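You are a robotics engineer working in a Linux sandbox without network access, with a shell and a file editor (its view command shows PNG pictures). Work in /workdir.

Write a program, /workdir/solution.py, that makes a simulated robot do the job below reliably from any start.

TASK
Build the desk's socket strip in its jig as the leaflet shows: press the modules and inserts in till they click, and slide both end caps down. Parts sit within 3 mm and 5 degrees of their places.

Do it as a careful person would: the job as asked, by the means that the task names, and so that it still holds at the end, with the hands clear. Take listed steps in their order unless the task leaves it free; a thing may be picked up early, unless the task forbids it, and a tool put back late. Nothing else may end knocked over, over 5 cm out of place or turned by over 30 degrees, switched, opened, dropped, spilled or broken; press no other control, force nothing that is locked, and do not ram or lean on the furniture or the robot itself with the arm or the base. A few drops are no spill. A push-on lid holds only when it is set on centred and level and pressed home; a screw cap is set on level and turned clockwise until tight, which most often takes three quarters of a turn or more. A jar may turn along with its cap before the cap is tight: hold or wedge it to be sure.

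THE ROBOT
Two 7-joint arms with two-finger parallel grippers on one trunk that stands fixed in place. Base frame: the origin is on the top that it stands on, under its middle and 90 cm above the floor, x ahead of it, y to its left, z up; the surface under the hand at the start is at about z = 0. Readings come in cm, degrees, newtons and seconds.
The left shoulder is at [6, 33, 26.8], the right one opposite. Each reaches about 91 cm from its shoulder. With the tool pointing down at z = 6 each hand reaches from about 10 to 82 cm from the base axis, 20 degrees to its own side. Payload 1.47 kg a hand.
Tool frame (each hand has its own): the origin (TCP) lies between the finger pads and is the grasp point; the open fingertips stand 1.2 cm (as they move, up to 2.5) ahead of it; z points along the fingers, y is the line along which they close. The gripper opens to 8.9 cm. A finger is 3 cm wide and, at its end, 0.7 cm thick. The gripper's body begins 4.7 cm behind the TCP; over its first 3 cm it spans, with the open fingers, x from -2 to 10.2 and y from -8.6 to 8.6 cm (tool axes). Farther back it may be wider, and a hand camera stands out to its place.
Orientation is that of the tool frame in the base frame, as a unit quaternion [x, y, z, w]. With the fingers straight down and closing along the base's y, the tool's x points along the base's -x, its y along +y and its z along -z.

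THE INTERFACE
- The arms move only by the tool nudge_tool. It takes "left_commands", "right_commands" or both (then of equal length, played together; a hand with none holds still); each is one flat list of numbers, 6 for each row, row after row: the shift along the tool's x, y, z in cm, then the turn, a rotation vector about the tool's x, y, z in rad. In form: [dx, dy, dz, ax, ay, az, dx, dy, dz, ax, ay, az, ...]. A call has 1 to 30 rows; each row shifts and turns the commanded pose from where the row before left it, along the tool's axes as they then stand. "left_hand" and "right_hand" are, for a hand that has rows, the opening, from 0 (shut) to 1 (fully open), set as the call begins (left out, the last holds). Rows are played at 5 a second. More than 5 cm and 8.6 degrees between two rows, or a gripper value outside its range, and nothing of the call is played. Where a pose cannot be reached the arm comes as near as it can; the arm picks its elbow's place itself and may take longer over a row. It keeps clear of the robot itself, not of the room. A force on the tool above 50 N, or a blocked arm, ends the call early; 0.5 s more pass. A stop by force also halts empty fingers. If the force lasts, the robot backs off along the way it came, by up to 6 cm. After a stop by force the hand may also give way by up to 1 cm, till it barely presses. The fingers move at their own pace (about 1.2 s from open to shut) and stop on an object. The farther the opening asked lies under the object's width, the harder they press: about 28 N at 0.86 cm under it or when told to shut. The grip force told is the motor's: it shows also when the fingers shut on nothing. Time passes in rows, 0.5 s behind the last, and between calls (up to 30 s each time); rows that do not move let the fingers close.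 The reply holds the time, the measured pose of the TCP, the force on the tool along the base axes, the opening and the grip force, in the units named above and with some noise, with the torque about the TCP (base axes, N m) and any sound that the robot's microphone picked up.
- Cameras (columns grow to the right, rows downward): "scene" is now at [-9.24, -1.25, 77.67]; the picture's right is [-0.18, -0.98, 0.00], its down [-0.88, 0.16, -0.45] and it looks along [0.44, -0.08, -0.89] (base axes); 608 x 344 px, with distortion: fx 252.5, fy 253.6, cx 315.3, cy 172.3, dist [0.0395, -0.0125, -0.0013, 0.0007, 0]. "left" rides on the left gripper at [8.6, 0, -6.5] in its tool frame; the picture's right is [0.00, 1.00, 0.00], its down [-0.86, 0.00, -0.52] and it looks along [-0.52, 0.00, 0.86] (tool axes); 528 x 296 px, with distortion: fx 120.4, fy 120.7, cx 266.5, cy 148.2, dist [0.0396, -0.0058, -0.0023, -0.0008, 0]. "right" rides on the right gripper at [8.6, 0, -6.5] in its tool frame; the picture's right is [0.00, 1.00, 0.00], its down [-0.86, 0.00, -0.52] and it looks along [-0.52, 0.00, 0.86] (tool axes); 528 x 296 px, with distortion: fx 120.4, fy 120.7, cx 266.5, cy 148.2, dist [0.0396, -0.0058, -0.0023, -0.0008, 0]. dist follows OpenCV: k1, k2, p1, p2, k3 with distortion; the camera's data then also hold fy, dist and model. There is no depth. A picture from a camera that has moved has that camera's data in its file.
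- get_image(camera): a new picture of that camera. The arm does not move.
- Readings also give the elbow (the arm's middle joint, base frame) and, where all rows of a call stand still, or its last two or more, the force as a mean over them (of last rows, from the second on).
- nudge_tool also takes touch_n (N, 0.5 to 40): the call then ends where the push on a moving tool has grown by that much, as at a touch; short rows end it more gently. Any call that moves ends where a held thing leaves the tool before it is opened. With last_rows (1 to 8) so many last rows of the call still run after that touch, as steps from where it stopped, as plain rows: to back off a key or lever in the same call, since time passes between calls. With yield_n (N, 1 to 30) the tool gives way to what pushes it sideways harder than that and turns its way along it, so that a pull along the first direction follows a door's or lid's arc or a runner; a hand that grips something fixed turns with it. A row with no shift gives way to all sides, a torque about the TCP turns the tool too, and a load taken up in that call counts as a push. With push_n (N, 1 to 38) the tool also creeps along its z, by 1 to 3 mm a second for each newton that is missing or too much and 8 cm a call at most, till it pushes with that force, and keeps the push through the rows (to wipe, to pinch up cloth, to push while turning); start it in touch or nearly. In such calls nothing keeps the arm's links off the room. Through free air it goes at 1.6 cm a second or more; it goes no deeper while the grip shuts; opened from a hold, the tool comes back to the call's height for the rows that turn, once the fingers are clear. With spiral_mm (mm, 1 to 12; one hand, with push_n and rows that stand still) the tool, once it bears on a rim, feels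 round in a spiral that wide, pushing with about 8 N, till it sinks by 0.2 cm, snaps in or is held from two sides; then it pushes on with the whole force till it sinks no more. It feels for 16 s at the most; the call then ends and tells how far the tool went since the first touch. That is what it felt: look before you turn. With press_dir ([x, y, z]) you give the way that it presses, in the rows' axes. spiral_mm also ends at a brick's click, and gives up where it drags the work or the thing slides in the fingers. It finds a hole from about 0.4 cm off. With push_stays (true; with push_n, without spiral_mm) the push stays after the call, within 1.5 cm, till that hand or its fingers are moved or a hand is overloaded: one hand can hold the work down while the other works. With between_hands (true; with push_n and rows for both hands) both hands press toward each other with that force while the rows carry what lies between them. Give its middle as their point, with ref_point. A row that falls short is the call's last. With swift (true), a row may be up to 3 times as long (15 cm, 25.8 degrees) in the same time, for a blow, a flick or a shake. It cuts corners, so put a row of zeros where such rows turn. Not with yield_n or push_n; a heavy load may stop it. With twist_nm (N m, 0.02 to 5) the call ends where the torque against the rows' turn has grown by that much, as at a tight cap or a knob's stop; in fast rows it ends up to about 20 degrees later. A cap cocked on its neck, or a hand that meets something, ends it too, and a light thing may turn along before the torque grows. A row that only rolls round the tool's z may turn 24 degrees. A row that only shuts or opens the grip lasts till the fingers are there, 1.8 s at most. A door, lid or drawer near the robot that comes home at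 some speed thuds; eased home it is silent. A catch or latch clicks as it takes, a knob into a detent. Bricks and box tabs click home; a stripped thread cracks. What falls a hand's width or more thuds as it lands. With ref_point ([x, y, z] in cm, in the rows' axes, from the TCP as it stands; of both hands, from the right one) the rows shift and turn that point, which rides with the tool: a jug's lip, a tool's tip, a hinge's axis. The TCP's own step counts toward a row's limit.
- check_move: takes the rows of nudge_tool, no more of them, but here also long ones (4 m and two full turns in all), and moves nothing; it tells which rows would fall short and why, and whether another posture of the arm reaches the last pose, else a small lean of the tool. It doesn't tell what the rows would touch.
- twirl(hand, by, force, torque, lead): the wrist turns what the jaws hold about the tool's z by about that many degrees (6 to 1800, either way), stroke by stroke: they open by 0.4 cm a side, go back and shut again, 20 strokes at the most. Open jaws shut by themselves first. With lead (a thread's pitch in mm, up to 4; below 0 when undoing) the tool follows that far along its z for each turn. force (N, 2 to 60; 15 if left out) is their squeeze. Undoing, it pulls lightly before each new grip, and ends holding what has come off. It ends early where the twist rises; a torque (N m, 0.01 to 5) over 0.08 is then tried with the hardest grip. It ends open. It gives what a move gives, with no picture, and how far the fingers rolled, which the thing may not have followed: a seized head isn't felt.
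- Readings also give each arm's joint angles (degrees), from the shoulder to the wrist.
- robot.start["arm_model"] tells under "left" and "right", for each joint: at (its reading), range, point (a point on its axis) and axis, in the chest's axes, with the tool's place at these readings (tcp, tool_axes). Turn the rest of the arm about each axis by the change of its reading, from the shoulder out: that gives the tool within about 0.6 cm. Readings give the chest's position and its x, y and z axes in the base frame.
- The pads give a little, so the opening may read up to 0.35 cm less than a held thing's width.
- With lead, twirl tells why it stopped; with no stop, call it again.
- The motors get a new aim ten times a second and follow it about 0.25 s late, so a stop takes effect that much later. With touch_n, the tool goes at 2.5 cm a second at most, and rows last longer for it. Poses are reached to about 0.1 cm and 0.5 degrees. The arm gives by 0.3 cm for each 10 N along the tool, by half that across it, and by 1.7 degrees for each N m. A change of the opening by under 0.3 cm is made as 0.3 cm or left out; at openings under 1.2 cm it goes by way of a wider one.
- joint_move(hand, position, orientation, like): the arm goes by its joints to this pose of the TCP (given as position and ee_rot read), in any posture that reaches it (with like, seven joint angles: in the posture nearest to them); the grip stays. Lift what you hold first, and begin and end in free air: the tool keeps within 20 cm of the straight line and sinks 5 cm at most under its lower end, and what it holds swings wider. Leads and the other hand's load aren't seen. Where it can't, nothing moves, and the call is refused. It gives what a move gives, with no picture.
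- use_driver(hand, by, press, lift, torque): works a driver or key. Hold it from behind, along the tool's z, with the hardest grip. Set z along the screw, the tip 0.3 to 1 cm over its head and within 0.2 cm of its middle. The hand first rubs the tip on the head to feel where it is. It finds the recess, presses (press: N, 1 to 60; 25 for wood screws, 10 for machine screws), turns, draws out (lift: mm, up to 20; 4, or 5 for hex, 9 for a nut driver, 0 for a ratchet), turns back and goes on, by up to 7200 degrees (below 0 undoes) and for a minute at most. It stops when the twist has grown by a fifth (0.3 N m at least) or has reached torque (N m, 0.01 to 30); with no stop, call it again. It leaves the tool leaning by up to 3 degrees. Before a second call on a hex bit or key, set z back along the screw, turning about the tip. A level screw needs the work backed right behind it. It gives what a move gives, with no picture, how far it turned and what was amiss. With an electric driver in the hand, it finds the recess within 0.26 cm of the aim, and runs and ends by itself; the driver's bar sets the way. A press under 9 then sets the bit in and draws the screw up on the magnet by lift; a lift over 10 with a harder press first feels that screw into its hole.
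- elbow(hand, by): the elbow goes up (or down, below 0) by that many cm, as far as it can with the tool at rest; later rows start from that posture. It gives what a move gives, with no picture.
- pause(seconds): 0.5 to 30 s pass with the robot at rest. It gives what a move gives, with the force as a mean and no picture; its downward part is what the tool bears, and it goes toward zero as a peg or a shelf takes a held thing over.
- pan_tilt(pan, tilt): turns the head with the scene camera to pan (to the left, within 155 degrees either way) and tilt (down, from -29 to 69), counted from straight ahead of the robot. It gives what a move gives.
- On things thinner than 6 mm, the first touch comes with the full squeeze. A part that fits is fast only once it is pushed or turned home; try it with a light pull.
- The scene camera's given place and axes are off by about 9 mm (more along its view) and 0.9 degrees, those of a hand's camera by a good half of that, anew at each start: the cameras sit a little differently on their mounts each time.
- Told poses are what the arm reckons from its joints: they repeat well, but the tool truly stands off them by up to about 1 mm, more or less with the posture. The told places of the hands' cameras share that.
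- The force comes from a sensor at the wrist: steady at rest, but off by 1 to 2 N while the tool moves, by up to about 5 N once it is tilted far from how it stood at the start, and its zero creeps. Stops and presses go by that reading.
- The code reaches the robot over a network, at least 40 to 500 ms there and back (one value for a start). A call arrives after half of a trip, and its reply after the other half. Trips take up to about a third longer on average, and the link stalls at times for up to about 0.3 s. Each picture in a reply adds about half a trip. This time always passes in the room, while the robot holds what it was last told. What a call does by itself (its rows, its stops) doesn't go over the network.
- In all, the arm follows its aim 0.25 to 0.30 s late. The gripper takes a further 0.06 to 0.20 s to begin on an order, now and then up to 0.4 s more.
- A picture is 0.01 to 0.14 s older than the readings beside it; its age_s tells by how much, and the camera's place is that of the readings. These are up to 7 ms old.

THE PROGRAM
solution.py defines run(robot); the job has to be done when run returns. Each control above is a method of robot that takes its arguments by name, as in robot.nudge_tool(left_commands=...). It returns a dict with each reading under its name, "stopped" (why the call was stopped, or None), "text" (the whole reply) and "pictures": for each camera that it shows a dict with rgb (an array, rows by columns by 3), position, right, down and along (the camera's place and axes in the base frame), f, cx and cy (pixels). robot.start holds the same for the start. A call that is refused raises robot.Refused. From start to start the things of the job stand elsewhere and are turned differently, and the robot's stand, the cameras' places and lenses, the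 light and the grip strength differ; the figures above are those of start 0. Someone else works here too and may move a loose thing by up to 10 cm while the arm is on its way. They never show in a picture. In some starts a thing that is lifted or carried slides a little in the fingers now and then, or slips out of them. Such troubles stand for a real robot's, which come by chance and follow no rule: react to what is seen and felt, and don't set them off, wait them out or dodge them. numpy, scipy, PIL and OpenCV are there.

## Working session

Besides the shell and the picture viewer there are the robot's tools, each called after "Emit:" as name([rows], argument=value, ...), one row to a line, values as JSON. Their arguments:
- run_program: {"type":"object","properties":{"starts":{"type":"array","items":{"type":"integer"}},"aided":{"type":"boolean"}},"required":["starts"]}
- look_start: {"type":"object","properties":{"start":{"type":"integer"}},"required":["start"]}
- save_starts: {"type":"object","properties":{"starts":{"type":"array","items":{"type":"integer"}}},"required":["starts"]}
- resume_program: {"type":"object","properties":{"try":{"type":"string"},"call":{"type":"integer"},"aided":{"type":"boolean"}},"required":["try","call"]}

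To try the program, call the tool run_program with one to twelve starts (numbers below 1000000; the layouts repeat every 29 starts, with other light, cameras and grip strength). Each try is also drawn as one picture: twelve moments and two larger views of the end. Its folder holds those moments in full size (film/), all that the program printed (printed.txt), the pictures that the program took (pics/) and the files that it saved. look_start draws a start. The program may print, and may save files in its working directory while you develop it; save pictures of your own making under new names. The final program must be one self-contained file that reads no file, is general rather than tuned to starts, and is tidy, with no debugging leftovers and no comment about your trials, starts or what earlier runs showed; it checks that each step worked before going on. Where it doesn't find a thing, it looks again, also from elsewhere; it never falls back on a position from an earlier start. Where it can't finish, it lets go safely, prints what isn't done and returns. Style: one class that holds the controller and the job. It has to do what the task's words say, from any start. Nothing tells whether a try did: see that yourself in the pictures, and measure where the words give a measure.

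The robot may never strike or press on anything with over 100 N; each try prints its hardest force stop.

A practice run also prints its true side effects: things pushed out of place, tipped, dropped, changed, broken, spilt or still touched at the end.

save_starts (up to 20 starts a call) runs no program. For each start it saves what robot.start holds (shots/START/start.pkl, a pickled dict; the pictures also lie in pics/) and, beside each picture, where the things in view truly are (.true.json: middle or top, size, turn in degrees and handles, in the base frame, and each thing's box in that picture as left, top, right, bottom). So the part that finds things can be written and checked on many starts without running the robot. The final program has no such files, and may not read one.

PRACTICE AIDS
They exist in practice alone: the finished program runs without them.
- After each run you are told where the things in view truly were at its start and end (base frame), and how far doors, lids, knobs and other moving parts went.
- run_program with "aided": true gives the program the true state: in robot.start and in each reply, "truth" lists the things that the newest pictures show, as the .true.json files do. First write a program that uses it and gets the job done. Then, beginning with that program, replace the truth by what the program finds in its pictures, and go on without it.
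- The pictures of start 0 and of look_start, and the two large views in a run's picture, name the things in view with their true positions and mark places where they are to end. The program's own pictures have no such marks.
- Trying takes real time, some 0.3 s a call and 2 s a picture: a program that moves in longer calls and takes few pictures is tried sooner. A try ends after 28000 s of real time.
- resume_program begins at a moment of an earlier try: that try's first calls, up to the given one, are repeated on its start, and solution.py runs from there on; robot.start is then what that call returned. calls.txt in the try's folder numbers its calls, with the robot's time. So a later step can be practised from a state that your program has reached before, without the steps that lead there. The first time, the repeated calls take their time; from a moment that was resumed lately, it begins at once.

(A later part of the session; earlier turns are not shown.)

```bash
cd /workdir && ls && ls runs* 2>/dev/null | head -50; cat lg.sh; cat build.sh; wc -l src/*
```

```text
all2.sh
build.sh
cal.pkl
cam.py
e1.py
e2.py
e3.py
e4.py
e5.py
e6.py
e7.py
ed.py
exp
good
lg.sh
meas.py
mont.py
off.py
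pics
runs
shots
solution.py
src
start0
t1.py
t10.py
t11.py
t12.py
t13.py
t14.py
t15.py
t16.py
t17.py
t18.py
t19.py
t2.py
t20.py
t21.py
t3.py
t4.py
t5.py
t6.py
t7.py
t8.py
t9.py
003_start0
004_start25
005_start10
005_start19
006_start1
006_start12
006_start16
006_start17
006_start19
006_start2
006_start21
006_start22
006_start24
006_start26
006_start3
006_start5
007_start18
007_start25
008_start18
008_start26
009_start16
009_start18
009_start19
009_start2
009_start22
009_start5
010_start12
010_start16
010_start2
010_start22
010_start3
010_start5
011_start11
011_start13
011_start4
011_start6
011_start7
011_start9
012_start116
012_start117
012_start120
012_start122
012_start123
012_start124
012_start125
012_start126
012_start127
012_start129
012_start130
012_start131
# brief digest of logs
for d in "$@"; do echo "#### $d"; grep -E "SETBACK|SLID|WRONG|^move|refused|gone|CHAOS" runs/$d/log.txt | sed -E 's/ +/ /g' | cut -c1-${W:-150} | uniq -c | sed -E 's/^ +1 //' | head -${H:-40}; done
cd /workdir; cat src/*.py | sed "s/^CHAOS = 0/CHAOS = ${1:-0}/" > solution.py; python3 -c "import ast;ast.parse(open('solution.py').read())"; wc -l solution.py
  577 src/a_model.py
  369 src/b_see.py
  227 src/c_move.py
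  399 src/d_job.py
   91 src/z_debug.py
 1663 total
```

```bash
cd /workdir && cat src/d_job.py
```

```text
    # ----------------------------------------------------------- planning

    def grasps(self, part, pinches, pitches):
        """The free grasps of a part, best first; hold is the tool's pose in the part's frame."""
        up, obstacles, found = part.pose[2, :3], self.obstacles(part), []
        offset, depth = lattice([0, .55, -.55, 1.1, -1.1], [1.3, .9, .6, .3, 0]).reshape(-1, 2).T
        for pinch, sign, pitch in product([p for p in pinches if abs(up[p.axis]) < .72], (1, -1), pitches):
            closing, width = sign * np.eye(3)[pinch.axis], pinch.width
            level = unit(up - closing * (up @ closing))
            face = np.sign(level) * (abs(level) == abs(level).max())
            holds = (frame(pinch.point, np.cross(face, closing), closing, -face) @ turn(Y, pitch)
                     @ rigid(np.outer(offset, X) + np.outer(depth - fingertip(width), Z)))
            tools, way = part.pose @ holds, part.pose[:3, :3] @ level
            ends = np.array([tools[0], self.raised(tools[0], width, way=way)])
            efforts = [self.effort(arm, ends).max() for arm in self.arms]
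            if np.isinf(efforts).all() or hand_gap(obstacles, ends[1], width + WIDE)[0] < .3:
                continue
            gap = self.finger_room(obstacles, tools, width, NARROW, way)
            cost = abs(pitch) / 15 + offset ** 2 + 2 * (1.3 - depth) ** 2 + 8 * np.maximum(.35 - gap, 0)
            found += [Record(**vars(pinch), arm=arm, hold=holds[k], way=way, cost=cost[k] + effort + 3 * pinch.slack)
                      for arm, effort in zip(self.arms, efforts) if np.isfinite(effort)
                      for k in np.flatnonzero(gap > .1)]
        return sorted(found, key=lambda grasp: grasp.cost)

    @staticmethod
    def finger_room(obstacles, tools, width, extra, way):
        """How near the hand comes to the obstacles as it comes in, opened by extra, and closes."""
        tools = tools @ rigid((fingertip(width) - fingertip(width + extra)) * Z)
        return np.min([hand_gap(obstacles, rigid(back * way) @ tools, width + extra) for back in (0, 1.5)], 0)

    @staticmethod
    def release_rise(load):
        """How far above its seat a held part is when the fingertips are just over the opening."""
        lowest = carry(inv(load.pose), finger_points(load.width))[:, 2].min()
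        return max(load.shape.blocks[0].low[2] - lowest + .15, .1)

    def can_fit(self, load, step, seat):
        """Whether the fingers let a held part go deep enough into its slot."""
        rise = self.release_rise(load)
        tool = rigid(rise * Z) @ self.strip.pose @ seat @ inv(load.pose)
        return step.entry - rise > .85 and hand_gap([self.strip], tool, load.width)[0] > .08

    def plan_fit(self, part, step):
        """The best grasp and seat with which a part goes straight into its slot, if there is one."""
        if lean(part.pose[:3, 2]) > 40:
            return None
        plans = []
        for pitches, good_enough in (([0], 3), ([12, -12, 25, -25], 7)):
            options = [(grasp, seat) for grasp in self.grasps(part, head_pinches(part, [1]), pitches) for seat in step.poses]
            for arm in self.arms:
                own = [(grasp, seat) for grasp, seat in options if grasp.arm is arm]
                if own:
                    tools = np.array([rigid(2 * Z) @ self.strip.pose @ seat @ grasp.hold for grasp, seat in own])
                    costs = self.effort(arm, tools) + [grasp.cost for grasp, _ in own]
                    costs[hand_gap(self.room, tools, own[0][0].width + WIDE) < 1] = np.inf
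                    plans += [Record(grasp=grasp, seat=seat, cost=cost) for (grasp, seat), cost in zip(own, costs)]
            for plan in sorted((plan for plan in plans if plan.cost < good_enough), key=lambda plan: plan.cost):
                if self.can_fit(self.as_load(part, plan.grasp), step, plan.seat):
                    return plan
        return None

    @staticmethod
    def as_load(part, grasp):
        return Record(kind=part.kind, shape=part.shape, pose=inv(grasp.hold), width=grasp.width, point=grasp.point)

    def free_spots(self, but):
        """Roomy places on the board that both arms reach."""
        spots = carry(self.board.pose, lattice(range(-10, 11), range(-27, 28), [0]).reshape(-1, 3))
        standing = [thing for thing in self.things(but) if thing.shape is not DESK and thing is not self.board]
        merit = np.minimum(distance(standing, spots + 1.2 * Z), 8)
        for arm in self.arms:
            merit -= np.maximum(abs(norm((spots - arm.points[0])[:, :2], axis=1) - 44) - 14, 0) / 3
        chosen = []
        for _ in range(6):
            chosen.append(spots[merit.argmax()])
            merit[norm(spots - chosen[-1], axis=1) < 5] = -np.inf
        return np.array(chosen), standing

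    @staticmethod
    def can_rest(load, rest):
        """Whether the hand stays over the ground while its load rests that way."""
        tool = rest @ inv(load.pose)
        floor = carry(rest, load.shape.edges[:, :3])[:, 2].min()
        return lean(-tool[:3, 2]) < 70 and carry(tool, outline(load.width)[0])[:, 2].min() > floor + .15

    def set_downs(self, arm, load, rest, but=None):
        """Free poses in which the arm can leave its load resting that way, best first."""
        spots, standing = self.free_spots(but)
        poses = rigid(spots)[:, None] @ turn(Z, np.arange(0, 360, 20)) @ rest @ rigid(-load.shape.middle)
        poses = self.rested(load.shape, poses.reshape(-1, 4, 4))
        tools = poses @ inv(load.pose)
        gap = hand_gap(standing, tools, load.width + WIDE, load)
        cost = np.maximum(self.effort(arm, tools), self.effort(arm, self.raised(tools, load.width, load)))
        cost += np.where(gap > .4, 2 * np.maximum(2 - gap, 0), np.inf) + np.arange(len(poses)) / len(poses)
        return [poses[k] for k in np.argsort(cost) if np.isfinite(cost[k])]

    def plan_move(self, part, step):
        """A grasp and a new place for a part: upright if that can be done, else a step towards it."""
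        pitches = [0, 12, -12, 25, -25, 45, -45, 65, -65]
        grasps = self.grasps(part, head_pinches(part, [1, 0]), pitches)
        if not grasps or grasps[0].cost > 6:
            grasps = sorted(grasps + self.grasps(part, corner_pinches(part), pitches), key=lambda grasp: grasp.cost)
        now = RESTS[(RESTS[:, 2, :3] @ part.pose[2, :3]).argmax()]

        def fits(moved):
            return moved.kind != step.kind or self.plan_fit(moved, step)

        def can_be_stood_up(moved):
            return any(lean(-grasp.hold[:3, 2]) < 70 and grasp.cost < 6 for grasp in self.grasps(moved, head_pinches(moved, [1, 0]), [-25]))

        stages = [([RESTS[0]], fits), (RESTS[[1, 2, 4, 5]], can_be_stood_up), ([now], lambda moved: True)]
        for limit, (rests, leads_on) in product((6.5, 12, np.inf), stages):
            options = ((grasp, self.set_downs(grasp.arm, self.as_load(part, grasp), rest, part))
                       for grasp, rest in product(grasps, rests)
                       if grasp.cost < limit and self.can_rest(self.as_load(part, grasp), rest))
            for grasp, poses in islice((option for option in options if option[1]), 4):
                for pose in poses[:10]:
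                    if leads_on(Record(kind=part.kind, shape=part.shape, pose=pose)):
                        return Record(grasp=grasp, pose=pose)
        return None

    # ----------------------------------------------------------- handling

    def check_grip(self, arm):
        if arm.held and abs(self.opening(arm) - arm.held.width) > .3:
            raise RuntimeError(f"the {arm.held.kind} is not properly between the fingers")

    def approach(self, part, grasp):
        """Comes over a part and measures it from two places with the hand turned as for the grasp."""
        arm = grasp.arm
        self.make_room_for(arm)
        self.set_fingers(arm, max(grasp.width + WIDE, 5))
        hover = self.raised(part.pose @ grasp.hold, grasp.width, way=grasp.way)
        ahead = (middle(part) - place(hover @ arm.camera)) * (1, 1, 0)
        aside = unit(hover[:3, 1] * (1, 1, 0))
        others = rigid(np.array([ahead, .6 * ahead, 6 * aside, -6 * aside]) + Z) @ hover
        usable = (self.effort(arm, others) < 4) & (hand_gap(self.obstacles(), others, self.opening(arm)) > 1.5)
        usable &= (norm(place(others - hover), axis=1) > 4) & (abs(solve(arm, others)[0] - solve(arm, hover)[0]).max(1) < 60)
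        views = []
        for tool in others[usable][:1]:
            with suppress(RuntimeError):
                self.travel(arm, tool)
                views.append(self.snap(arm))
        self.travel(arm, hover)
        views.append(self.snap(arm))
        self.review(views[-1:])
        views, before = best_views(views, middle(part), 2), part.pose
        if views and not self.vacated:
            upright = lean(part.pose[:3, 2]) < 1
            freedom = LEVEL if len(views) > 1 else FLAT
            sharp = fit_edges(part, self.things(part), views, freedom if upright else freedom[:-1], (4, 3, 2, 2))
            self.note("approach", len(views), sharp, place(part.pose) - place(before), apart(before, part.pose)[1], part)
            if sharp < .4 or apart(before, part.pose)[0] > .7:
                self.forget(part)
                self.vacated.append(middle(part))
        if self.vacated:
            raise RuntimeError("a part has been moved")

    def pick(self, part, grasp):
        arm = grasp.arm
        self.approach(part, grasp)
        goal = part.pose @ grasp.hold
        roomy = self.finger_room(self.obstacles(part), goal, grasp.width, WIDE, grasp.way)[0]
        tight = self.finger_room(self.obstacles(part), goal, grasp.width, NARROW, grasp.way)[0]
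        self.check_reach(arm, goal)
        self.set_fingers(arm, grasp.width + (WIDE if roomy > min(.4, tight - .02) else NARROW))
        touched = (self.glide(arm, rigid(.5 * grasp.way) @ goal, stride=.5, touch_n=4)
                   or self.glide(arm, goal, stride=.15, touch_n=4))
        length, angle = apart(self.tool(arm), goal)
        if length > .4 or angle > 3:
            self.failed.append((arm, goal))
            if touched:
                self.forget(part)
                self.vacated.append(middle(part))
            raise RuntimeError(f"the fingers did not get around the {part.kind}")
        if touched:
            self.glide(arm, rigid(.15 * grasp.way) @ self.tool(arm))
        self.set_fingers(arm, 0)
        self.forget(part)
        self.vacated.append(middle(part))
        if not -.15 - grasp.slack < self.opening(arm) - grasp.width < .2:
            self.set_fingers(arm, grasp.width + NARROW)
            raise RuntimeError(f"what the fingers closed on is not as wide as the {part.kind}")

        # The pads centre the part and turn it square to them.
        pose = inv(self.tool(arm)) @ part.pose
        point, closing = carry(pose, grasp.point), pose[:3, grasp.axis] * np.sign(pose[1, grasp.axis])
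        arm.held = self.as_load(part, grasp)
        arm.held.width = self.opening(arm)
        arm.held.pose = stepped(pose, np.r_[-point[1] * Y, np.cross(closing, Y)], point)
        self.memorise_load(arm)
        self.lift(arm)
        self.check_grip(arm)

    def let_go(self, arm):
        self.vacated.append(carry(self.tool(arm), middle(arm.held)))
        self.set_fingers(arm, max(self.opening(arm), arm.held.width) + WIDE)
        arm.held = None
        self.lift(arm)

    def set_down(self, arm, pose):
        """Lowers the held part till it meets the ground, and leaves it there."""
        goal = pose @ inv(arm.held.pose)
        self.travel(arm, self.raised(goal, arm.held.width, arm.held))
        if not self.glide(arm, rigid(1.2 * Z) @ goal, stride=.5, touch_n=5):
            self.glide(arm, rigid(-1.2 * Z) @ goal, stride=.08, touch_n=2.5)
        self.let_go(arm)

    def insert(self, arm, step, seat):
        """Lines the held part up over its slot, lowers it in and lets go."""
        load = arm.held
        height = -load.shape.low[2]

        def tool_at(rise):
            return rigid(rise * Z) @ self.strip.pose @ seat @ inv(load.pose)

        def rise():
            return self.tool(arm)[2, 3] - tool_at(0)[2, 3]

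        self.travel(arm, self.raised(tool_at(0), load.width, load))
        for _ in range(3):
            if not self.can_fit(load, step, seat) or lean(-tool_at(0)[:3, 2]) > 32:
                raise RuntimeError(f"the {load.kind} has slid too far in the fingers")
            self.glide(arm, tool_at(height + .9), stride=.5, touch_n=5)
            view = self.snap(arm)
            if self.follow_load(arm, view):
                self.lift(arm)
                continue
            self.find_slot(view, Record(shape=load.shape, pose=self.tool(arm) @ load.pose))
            for goal, stride in ((height + .3, .15), (step.entry + .2, .2), (self.release_rise(load), .25)):
                if self.glide(arm, tool_at(goal), stride, touch_n=4):
                    break
            if rise() > height + 1:
                raise RuntimeError(f"something is in the way of the {load.kind}")
            for _ in range(2):
                if rise() > step.entry - .7:
                    self.check_grip(arm)
                    down = -self.tool(arm)[2, :3]
                    self.nudge(arm, np.zeros((5, 6)), push_n=8, spiral_mm=3, press_dir=down.tolist())
            self.follow_load(arm, self.snap(arm))
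            self.note("entered", step.entry - rise(), place(self.tool(arm)) - place(tool_at(rise())))
            aside, askew = apart(self.tool(arm), tool_at(rise()))
            if rise() < step.entry - .7 and aside < .6 and askew < 10:
                spare = rise() - self.release_rise(load)
                if rise() > step.entry - 1.4 and spare > .2:
                    self.glide(arm, rigid(-spare * Z) @ self.tool(arm), stride=.2, touch_n=8)
                if step.clicks or self.is_in_groove(arm):
                    self.let_go(arm)
                    return
            self.lift(arm)
        raise RuntimeError(f"the {load.kind} does not go into its slot")

    def is_in_groove(self, arm):
        """Whether the channel keeps the held end cap from shifting sideways."""
        start = self.tool(arm)
        caught = self.glide(arm, rigid(.6 * self.strip.pose[:3, 1]) @ start, stride=.04, touch_n=3)
        self.note("groove", caught, apart(start, self.tool(arm))[0])
        self.glide(arm, start)
        return caught

    def press_home(self, step):
        """Presses a part that stands in its slot with the fingertips till it clicks or is down."""
        top = self.strip.pose @ step.poses[0]
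        along, heading = lattice([.4] if step.clicks else [.4, -.3, -1], [0, 180]).reshape(-1, 2).T
        tools = top @ downward(np.outer(along, X) + fingertip(step.fingers) * Z, heading)
        costs = np.array([self.effort(arm, tools) + 3 * arm.parked - 2 * along for arm in self.arms])
        arm = self.arms[costs.min(1).argmin()]
        turns = np.array([apart(self.tool(arm), tool)[1] for tool in tools])
        home = tools[(costs[costs.min(1).argmin()] + turns / 60).argmin()]
        self.make_room_for(arm)
        self.set_fingers(arm, step.fingers)
        hover = self.raised(home, step.fingers)
        length, angle = apart(self.tool(arm), hover)
        if length < 4 and angle < 30:
            self.glide(arm, hover)
        else:
            self.travel(arm, hover)
        clicks = self.clicks
        touched = self.glide(arm, rigid(-.6 * Z) @ home, stride=.3, touch_n=4)
        if not touched or self.tool(arm)[2, 3] - home[2, 3] > step.entry - .5:
            raise RuntimeError(f"the {step.kind} is not in its slot")
        for force, aside in ((7, 2), (step.press, 4), (step.press, 7), (step.press + 7, 7), (step.press + 12, 3)):
            # The arm bends sideways under the push; that is undone, and the part is kept off its neighbour's head.
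            sideways = np.array(self.reading[arm.name + "_contact_force"]) * (1, 1, 0) + aside * top[:3, 0]
            rows = np.zeros((8, 6))
            rows[:2, :3] = GIVE * sideways @ self.tool(arm)[:3, :3] / 2
            self.nudge(arm, rows, push_n=force)
            proud = self.tool(arm)[2, 3] - home[2, 3]
            self.note("pressed", force, proud, self.clicks - clicks)
            if abs(proud) < .2 and (self.clicks > clicks or not step.clicks):
                break
        self.lift(arm)
        if abs(proud) > (.4 if self.clicks > clicks else .25):
            raise RuntimeError(f"the {step.kind} does not go all the way down")

    def stands_in_slot(self, part, step):
        offsets = inv(self.strip.pose @ step.poses) @ part.pose
        return ((norm(place(offsets)[:, :2], axis=1) < .3) & (place(offsets)[:, 2] < step.entry - .6)
                & (norm(rotvec(offsets), axis=1) < .12)).any()

    def recover(self):
        """Empties the hands without dropping anything and takes them up out of the way."""
        for arm in self.arms:
            if arm.held:
                self.set_fingers(arm, 0)
                if self.opening(arm) < .8:
                    self.vacated.append(place(self.tool(arm)))
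                    arm.held = None
            self.lift(arm)
            if arm.held:
                arm.held.width = self.opening(arm)
                up = (self.tool(arm) @ arm.held.pose)[2, :3]
                rests = sorted((rest for rest in RESTS if self.can_rest(arm.held, rest)), key=lambda rest: -rest[2, :3] @ up)
                rests.append(turn(Y, 180) @ rigid(rotvec=rotvec(arm.held.pose)))
                pose = next((pose for rest in rests for pose in self.set_downs(arm, arm.held, rest)), None)
                if pose is None:
                    raise RuntimeError("there is no room to set the part down")
                self.set_down(arm, pose)

    # ------------------------------------------------------------ the job

    def advance(self, step):
        """One move towards a step; tells whether its part is home."""
        part = self.locate(step)
        self.note("part", part)
        if self.stands_in_slot(part, step):
            self.forget(part)
            self.vacated.append(middle(part))
        elif plan := self.plan_fit(part, step):
            self.note("fit", plan)
            self.pick(part, plan.grasp)
            self.insert(plan.grasp.arm, step, plan.seat)
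        else:
            # The part itself is moved if it can be, else the neighbour that hems it in.
            for other in sorted(self.loose, key=lambda other: norm(middle(other) - middle(part)))[:3]:
                if plan := self.plan_move(other, step):
                    self.note("move", other, plan)
                    self.pick(other, plan.grasp)
                    self.set_down(plan.grasp.arm, plan.pose)
                    return False
            self.forget(part)
            self.vacated.append(middle(part))
            raise RuntimeError(f"there is no way to take hold of the {part.kind}")
        self.press_home(step)
        return True

    def set_done(self, steps):
        """Notes which parts are home; from now on they belong to the strip's shape."""
        self.done = steps
        self.strip.shape = CHANNEL
        for step in steps:
            self.strip.shape = joined(self.strip.shape, SHAPES[step.kind], step.poses[0])

    def do_step(self, step):
        trouble = None
        for _ in range(20):
            try:
                self.recover()
                if self.advance(step):
                    self.set_done(self.done + [step])
                    self.vacated.clear()
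                    return
            except (RuntimeError, self.robot.Refused) as setback:
                self.note("SETBACK", setback)
                trouble, self.wary = setback, True
        raise RuntimeError(f"the {step.kind} could not be fitted ({trouble})")

    def inspect(self):
        """Looks along the strip and reopens the steps whose parts are not there."""
        arm = min(self.arms, key=lambda arm: arm.parked)
        views = self.look(arm, carry(self.strip.pose, np.array([[(x, 4, 17), (x, 0, 0)] for x in (7, -7)], float)))
        parts = [Record(kind=step.kind, shape=SHAPES[step.kind], pose=self.strip.pose @ step.poses[0]) for step in self.done]
        scene = [*self.things(self.strip), Record(shape=CHANNEL, pose=self.strip.pose), *parts]
        self.set_done([step for step, part in zip(self.done, parts)
                       if not self.has_gone(part, views, [thing for thing in scene if thing is not part])])

    def build(self):
        try:
            self.map_desk()
            for _ in range(2):
                for step in self.to_do():
                    self.do_step(step)
                self.inspect()
                if not self.to_do():
                    break
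        except (RuntimeError, LookupError, self.robot.Refused) as trouble:
            print("Stopped:", trouble)
        for tidy_up in (self.recover, self.recover, *(lambda arm=arm: self.park(arm) for arm in self.arms)):
            with suppress(RuntimeError, self.robot.Refused):
                tidy_up()
        if self.to_do():
            print("Not done:", ", ".join(step.kind for step in self.to_do()))
        else:
            print("The socket strip is built.")


def run(robot):
    StripBuilder(robot).build()
```

```bash
cd /workdir && cat src/c_move.py; cat src/z_debug.py
```

```text
    # ------------------------------------------------------------- moving

    def nudge(self, arm, rows, **options):
        """Plays rows and counts the clicks; tells whether the call ended early."""
        self.reading = self.robot.nudge_tool(**{arm.name + "_commands": np.ravel(rows).tolist()}, **options)
        self.clicks += any(line.startswith("heard") and ("snap" in line or "click" in line)
                           for line in self.reading["text"].splitlines())
        return bool(self.reading["stopped"])

    def glide(self, arm, goal, stride=2., **options):
        """Moves the tool in a straight line; tells whether it was stopped."""
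        here = self.tool(arm)
        length, angle = apart(here, goal)
        count = int(np.clip(np.ceil(max(length / stride, angle / 6)), 1, 30))
        step = np.r_[place(goal) - place(here), rotvec(goal @ inv(here))]
        poses = stepped(here, np.outer(np.linspace(0, 1, count + 1), step), place(here))
        moves = inv(poses[:-1]) @ poses[1:]
        return self.nudge(arm, np.c_[place(moves), rotvec(moves)], **options)

    def check_reach(self, arm, goal):
        """Asks the robot whether it would go straight to a pose."""
        move = inv(self.tool(arm)) @ goal
        reply = self.robot.check_move(**{arm.name + "_commands": np.r_[place(move), rotvec(move)].tolist()})
        if "fall short" in reply["text"]:
            self.failed.append((arm, goal))
            raise RuntimeError("the arm would meet the robot itself")

    def set_fingers(self, arm, opening):
        if abs(opening - self.opening(arm)) > .15:
            self.nudge(arm, np.zeros(6), **{arm.name + "_hand": float(min(opening / FULL_OPENING, 1))})

    def travel_height(self):
        return HIGH if self.wary or any(map(is_perched, self.loose)) else LOW

    def raised(self, tools, opening, load=None, way=Z):
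        """The tool moved along a way till all of the hand and its load is at the travelling height."""
        lowest = carry(tools, outline(opening, load)[0])[..., 2].min(-1)
        return rigid(np.multiply.outer(np.maximum(self.travel_height() - lowest, 0) / way[2], way)) @ tools

    def lift(self, arm):
        goal = self.raised(self.tool(arm), self.opening(arm), arm.held)
        if apart(self.tool(arm), goal)[0] > .3:
            self.glide(arm, goal, **({"touch_n": 18} if arm.held else {}))

    def way_is_free(self, arm, postures):
        """Whether the arm stays off everything while its joints turn evenly through the postures."""
        joints = np.vstack([np.linspace(a, b, int(abs(b - a).max() / 4) + 2) for a, b in zip(postures, postures[1:])])
        tall = [thing for thing in self.obstacles() if thing.shape.high[2] > RIM]
        tall.append(Record(shape=DESK, pose=rigid((self.travel_height() - 2.4) * Z)))
        gaps = np.c_[hand_gap(tall, chain(arm, joints)[0], self.opening(arm), arm.held), wrist_gap(tall, arm, joints)]
        return (gaps > np.minimum(gaps[[0, -1]].min(0) - .2, 1.2)).all()

    def swing(self, arm, goal, posture):
        """Turns the joints to a pose, or shifts straight to one that is near; tells whether the arm set off."""
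        try:
            self.reading = self.robot.joint_move(hand=arm.name, position=place(goal).tolist(), like=posture.tolist(),
                                                 orientation=Rotation.from_matrix(goal[:3, :3]).as_quat().tolist())
        except self.robot.Refused:
            length, angle = apart(self.tool(arm), goal)
            self.note("refused", place(goal), length, angle)
            if length > 19 or angle > 15 or abs(posture - self.joints(arm)).max() > 60:
                return False
            self.glide(arm, goal, stride=.5, touch_n=6)
        return True

    def travel(self, arm, goal):
        """Goes through free air, by way of higher places if the direct way is not free."""
        def higher(pose, by):
            inward = (30, 12 * arm.side, 0) - place(pose) * (1, 1, 0)
            return rigid(unit(inward) * min(norm(inward), by) + min(by, max(38 - pose[2, 3], 0)) * Z) @ pose

        arm.parked = False
        for start_by, goal_by in sorted(product((0, 4, 12, 25), repeat=2), key=sum):
            stops = [higher(pose, by) for pose, by in ((self.tool(arm), start_by), (goal, goal_by)) if by] + [goal]
            postures, strain = solve(arm, stops)
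            if np.isinf(strain).any() or not self.way_is_free(arm, [self.joints(arm), *postures]):
                continue
            for stop, posture in zip(stops, postures):
                if not self.swing(arm, stop, posture):
                    break
                self.check_grip(arm)
                length, angle = apart(self.tool(arm), stop)
                if length > 1 or angle > 4:
                    self.failed.append((arm, goal))
                    raise RuntimeError("the arm was held up")
            else:
                return
        self.failed.append((arm, goal))
        raise RuntimeError("the arm found no way")

    def park(self, arm):
        """Swings the arm out to its own side, high over the desk."""
        if not arm.parked:
            outward = turn(Z, 60 * arm.side)[:3, 0]
            self.travel(arm, downward(place(arm.column.pose) + 28 * outward + 36 * Z, bearing(-outward)))
            arm.parked = True

    def make_room_for(self, arm):
        for other in self.arms:
            if other is not arm:
                self.park(other)

    def effort(self, arm, tools):
        """How costly it is to bring the tool to each pose; inf where the arm cannot or should not."""
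        joints, strain = solve(arm, tools)
        cost = strain + abs(joints - self.joints(arm)).max(1) / 400 + .3 * arm.parked
        cost += np.interp(leeway(arm, tools), (0, 1.2, 3.5), (3.5, 1.2, 0), left=np.inf)
        for _, pose in [failure for failure in self.failed if failure[0] is arm]:
            offset = inv(pose) @ tools.reshape(-1, 4, 4)
            beside = norm((place(tools) - place(pose))[..., :2], axis=-1)
            cost += 6 * ((beside < 2.5) & (norm(rotvec(offset), axis=1) < .3))
        return np.where(wrist_gap(self.obstacles(), arm, joints) > 0, cost, np.inf)

    # ------------------------------------------------------------ looking

    def viewpoint(self, arm, eye, target):
        """The easiest tool pose that has the camera about at eye, facing the target, and its cost."""
        pull, rise, swing = lattice([0, .2, .4, .6], [0, 4], range(-80, 81, 20)).reshape(-1, 3).T
        eyes = eye + np.outer(pull, (target - eye) * (1, 1, 0)) + np.outer(rise, Z)
        tools = self.raised(downward(eyes, bearing(target - eye) + swing) @ rigid(-place(arm.camera)), FULL_OPENING)
        cost = self.effort(arm, tools) + 4 * pull + rise / 4 + (swing / 55) ** 2
        cost[hand_gap(self.obstacles(), tools, FULL_OPENING) < 2] = np.inf
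        return tools[cost.argmin()], cost.min()

    def look(self, arm, sights):
        """Pictures from those of the (eye, target) pairs that the arm can get to."""
        self.make_room_for(arm)
        self.set_fingers(arm, FULL_OPENING)
        views = []
        for eye, target in sights:
            tool, cost = self.viewpoint(arm, eye, target)
            if np.isfinite(cost):
                with suppress(RuntimeError):
                    self.travel(arm, tool)
                    views.append(self.snap(arm))
        return views

    def survey(self, arm, scatter=0):
        """Pictures of the arm's half of the board and of the channel."""
        sights = np.array(SURVEY, float) * (1, arm.side, 1)
        sights[:, 0, :2] += self.random.uniform(-scatter, scatter, (len(sights), 2))
        return self.look(arm, carry(self.board.pose, sights))

    def map_desk(self):
        """Finds the board, calibrates both cameras, then finds the leaflet and the parts."""
        for arm in self.arms:
            self.glide(arm, rigid(max(36 - self.tool(arm)[2, 3], 0) * Z) @ self.tool(arm), stride=4)
        left = self.arms[0]
        with suppress(RuntimeError):
            self.make_room_for(left)
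        if not self.arms[1].parked:
            self.park(left)
        views = []
        for y in (8, 30, -15):
            views += self.look(left, np.array([[(42, y, 44), (20, y, 0)]], float))
            if views and self.find_board(views):
                break
        else:
            raise RuntimeError("the board is nowhere in sight")
        self.leaflet = Record(shape=LEAFLET, pose=self.board.pose @ rigid(BOARD.high[0] * X) @ turn(Y, 25))
        views = []
        for arm in self.arms:
            own = self.survey(arm)
            if self.calibrate(arm, own) < .5:
                own += self.survey(arm, scatter=3)
                if self.calibrate(arm, own) < .4:
                    raise RuntimeError("the pictures do not fit the board and the channel")
            views += own
        self.find_leaflet(views)
        self.detect(views)

    def study(self, spot):
        """Looks closely at a spot from all round and takes fresh stock of the parts near it."""
        spot = np.r_[spot[:2], 2]
        around = turn(Z, np.arange(0, 360, 72) + self.random.uniform(0, 72))[:, :3, 0]
        sights = [(spot + 11 * way + 14.3 * Z, spot) for way in around]
        arm = min(self.arms, key=lambda arm: sum(min(self.viewpoint(arm, *sight)[1], 5) for sight in sights))
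        sights.sort(key=lambda sight: wrap(bearing(sight[0] - spot) - bearing(spot - arm.points[0])),
                    reverse=bool(arm.side * self.joints(arm)[6] > 0))
        views = self.look(arm, sights)
        self.loose = [part for part in self.loose if norm((middle(part) - spot)[:2]) > 2]
        self.take_stock(views)
        for part in self.loose:
            part.studied |= norm((middle(part) - spot)[:2]) < 4

    def take_stock(self, views):
        """Forgets the parts that have gone and seeks the missing ones, first on the ground."""
        self.review(views)
        if len(views) > 1:
            self.detect(views)
            for kind in self.missing():
                self.detect_fallen(views, kind)

    def sweep(self, afresh):
        """Looks over the whole board for missing parts; afresh, nothing known about the others is kept."""
        views = []
        for arm in sorted(self.arms, key=lambda arm: arm.parked):
            if self.missing():
                views += self.survey(arm, scatter=4)
                self.take_stock(views)
        if afresh and self.missing() and len(views) > len(SURVEY):
            self.loose = []
            self.take_stock(views)

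    def locate(self, step):
        """A part for the step, known well enough to plan with; looks again and again for a lost one."""
        def awkwardness(part):
            way = norm(middle(part) - place(self.strip.pose @ step.poses[0]))
            return not is_perched(part), way + lean(part.pose[:3, 2]) / 4

        sweeps = 0
        for _ in range(12):
            part = min((part for part in self.loose if part.kind == step.kind), key=awkwardness, default=None)
            if self.vacated and self.missing():
                self.study(self.vacated.pop())
            elif self.missing()[step.kind] and sweeps < (1 if part else 3):
                self.sweep(afresh=sweeps > 0)
                sweeps += 1
            elif part is None:
                break
            elif not part.studied and (lean(part.pose[:3, 2]) > 1 or part.shape.blocks[0].paint == PAINT["black"]):
                self.study(middle(part))
            else:
                self.vacated, self.wary = [], False
                return part
        raise LookupError(f"no {step.kind} is in sight")


import pickle, time, traceback, re
np.set_printoptions(suppress=True, precision=2, linewidth=250)


CHAOS = 0


def fmt(x):
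    if isinstance(x, (float, np.floating)): return f"{x:.2f}"
    if isinstance(x, Record):
        if hasattr(x, "grasp"):
            g = x.grasp
            return (f"{g.arm.name} axis {g.axis} cost {g.cost:.1f}/{getattr(x, 'cost', 0):.1f} tip {carry(g.hold, fingertip(g.width) * Z)} z {g.hold[:3, 2]}"
                    + (f" to {place(x.pose)} up {x.pose[2, :3]}" if hasattr(x, "pose") else ""))
        return (f"{x.kind} {middle(x)} yaw {wrap(bearing(x.pose[:3, 1]) - 90):.1f} lean {lean(x.pose[:3, 2]):.0f}"
                + (f" g/a {x.gain / max(x.area, 1e-6):.1f} su {x.suits:.2f} sh {x.sharp:.2f}" if hasattr(x, "sharp") else ""))
    return str(x)


class Spy:
    def __init__(s, robot, log):
        s.truth = None
        s.r, s.log, s.start, s.Refused, s.n, s.last, s.pics = robot, log, robot.start, robot.Refused, 0, robot.start, 0

    def __getattr__(s, name):
        def call(**k):
            o = getattr(s.r, name)(**k); s.n += 1
            s.truth = o.get("truth")
            if name == "get_image":
                p = dict(o["pictures"][k["camera"]]); p.update(hand=k["camera"], n=s.n, state={a: b for a, b in s.last.items() if a.startswith(("left", "right"))}, tag=[f.name for f in traceback.extract_stack()[-5:-2]])
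                with open("pics.pkl", "ab") as f: pickle.dump(p, f)
                s.log(f"  .{s.n} pic {s.pics}"); s.pics += 1
            elif "left_position" in o:
                s.last = o; h = k.get("hand") or ("left" if "left_commands" in k else "right")
                extra = [l for l in o["text"].split("\n") if l.startswith(("heard", "the "))]
                opt = {a: (round(b, 2) if isinstance(b, float) else b) for a, b in k.items() if not isinstance(b, (list, str))}
                s.log(f"  .{s.n} t{o['time_s']} {name[:5]} {h[0]} {o[h + '_position']} F{o[h + '_contact_force']} w{o[h + '_grip_width']}/{o[h + '_gripper_force']} {opt or ''} {(o['stopped'] or '')[:90]} {extra or ''}")
            return o
        return call


class Debug(StripBuilder):
    def __init__(self, robot):
        self.file = open("log.txt", "w"); self.dropped = set()
        super().__init__(Spy(robot, self.note))

    def note(self, *a):
        if a[-1] is not None: print(*map(fmt, a), file=self.file, flush=True)

    def dump(self):
        with open("states.pkl", "ab") as f:
            pickle.dump((self.robot.n, {k: v for k, v in vars(self).items() if k not in ("robot", "file")}), f)

    def calibrate(self, arm, views):
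        q = super().calibrate(arm, views)
        self.note("calib", arm.name, len(views), q, place(arm.mount), np.degrees(rotvec(arm.mount)), place(self.board.pose), place(self.strip.pose), bearing(self.strip.pose[:3, 0]), arm.tint)
        return q

    def advance(self, step):
        self.note("=====", step.kind, "call", self.robot.n, "cpu", time.process_time(), "missing", dict(self.missing())); self.dump()
        return super().advance(step)

    def study(self, spot):
        self.note("study", spot); return super().study(spot)

    def follow_load(self, arm, view):
        if CHAOS and traceback.extract_stack()[-2].name == "insert" and len(self.done) not in self.dropped:
            self.dropped.add(len(self.done)); r = np.random.default_rng()
            if r.random() < CHAOS:
                d = r.uniform(-1, 1, 3) * (3, 4, 0) * r.choice([.1, .4, 1]); self.note("CHAOS", arm.held.kind, d)
                self.lift(arm); self.glide(arm, rigid(d) @ self.tool(arm) @ turn(Z, r.uniform(-8, 8) * norm(d)))
                self.set_fingers(arm, arm.held.width + 1); self.set_fingers(arm, 0); self.snap(arm)
                for t in self.robot.truth or []:
                    if t["name"].endswith(arm.held.kind): self.note("CHAOS lies", t["centre"], t["yaw"], t.get("tilt", 0))
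        self.dump()
        r = super().follow_load(arm, view)
        p = Record(kind=arm.held.kind, shape=arm.held.shape, pose=self.tool(arm) @ arm.held.pose)
        for t in self.robot.truth or []:
            if t["name"].endswith(p.kind) and norm(t["centre"] - middle(p)) < 1.8:
                e = t["centre"] - middle(p)
                self.note("truth", p, e, t["yaw"], t.get("tilt", 0), "WRONG" if norm(e) > .3 or abs(t.get("tilt", 0) - lean(p.pose[:3, 2])) > 6 else "")
        return r


def run(robot):
    t0 = time.time(); d = Debug(robot)
    pickle.dump({k: v for k, v in robot.start.items()}, open("start.pkl", "wb"))
    d.build()
    print("real", round(time.time() - t0), "cpu", round(time.process_time()))
```

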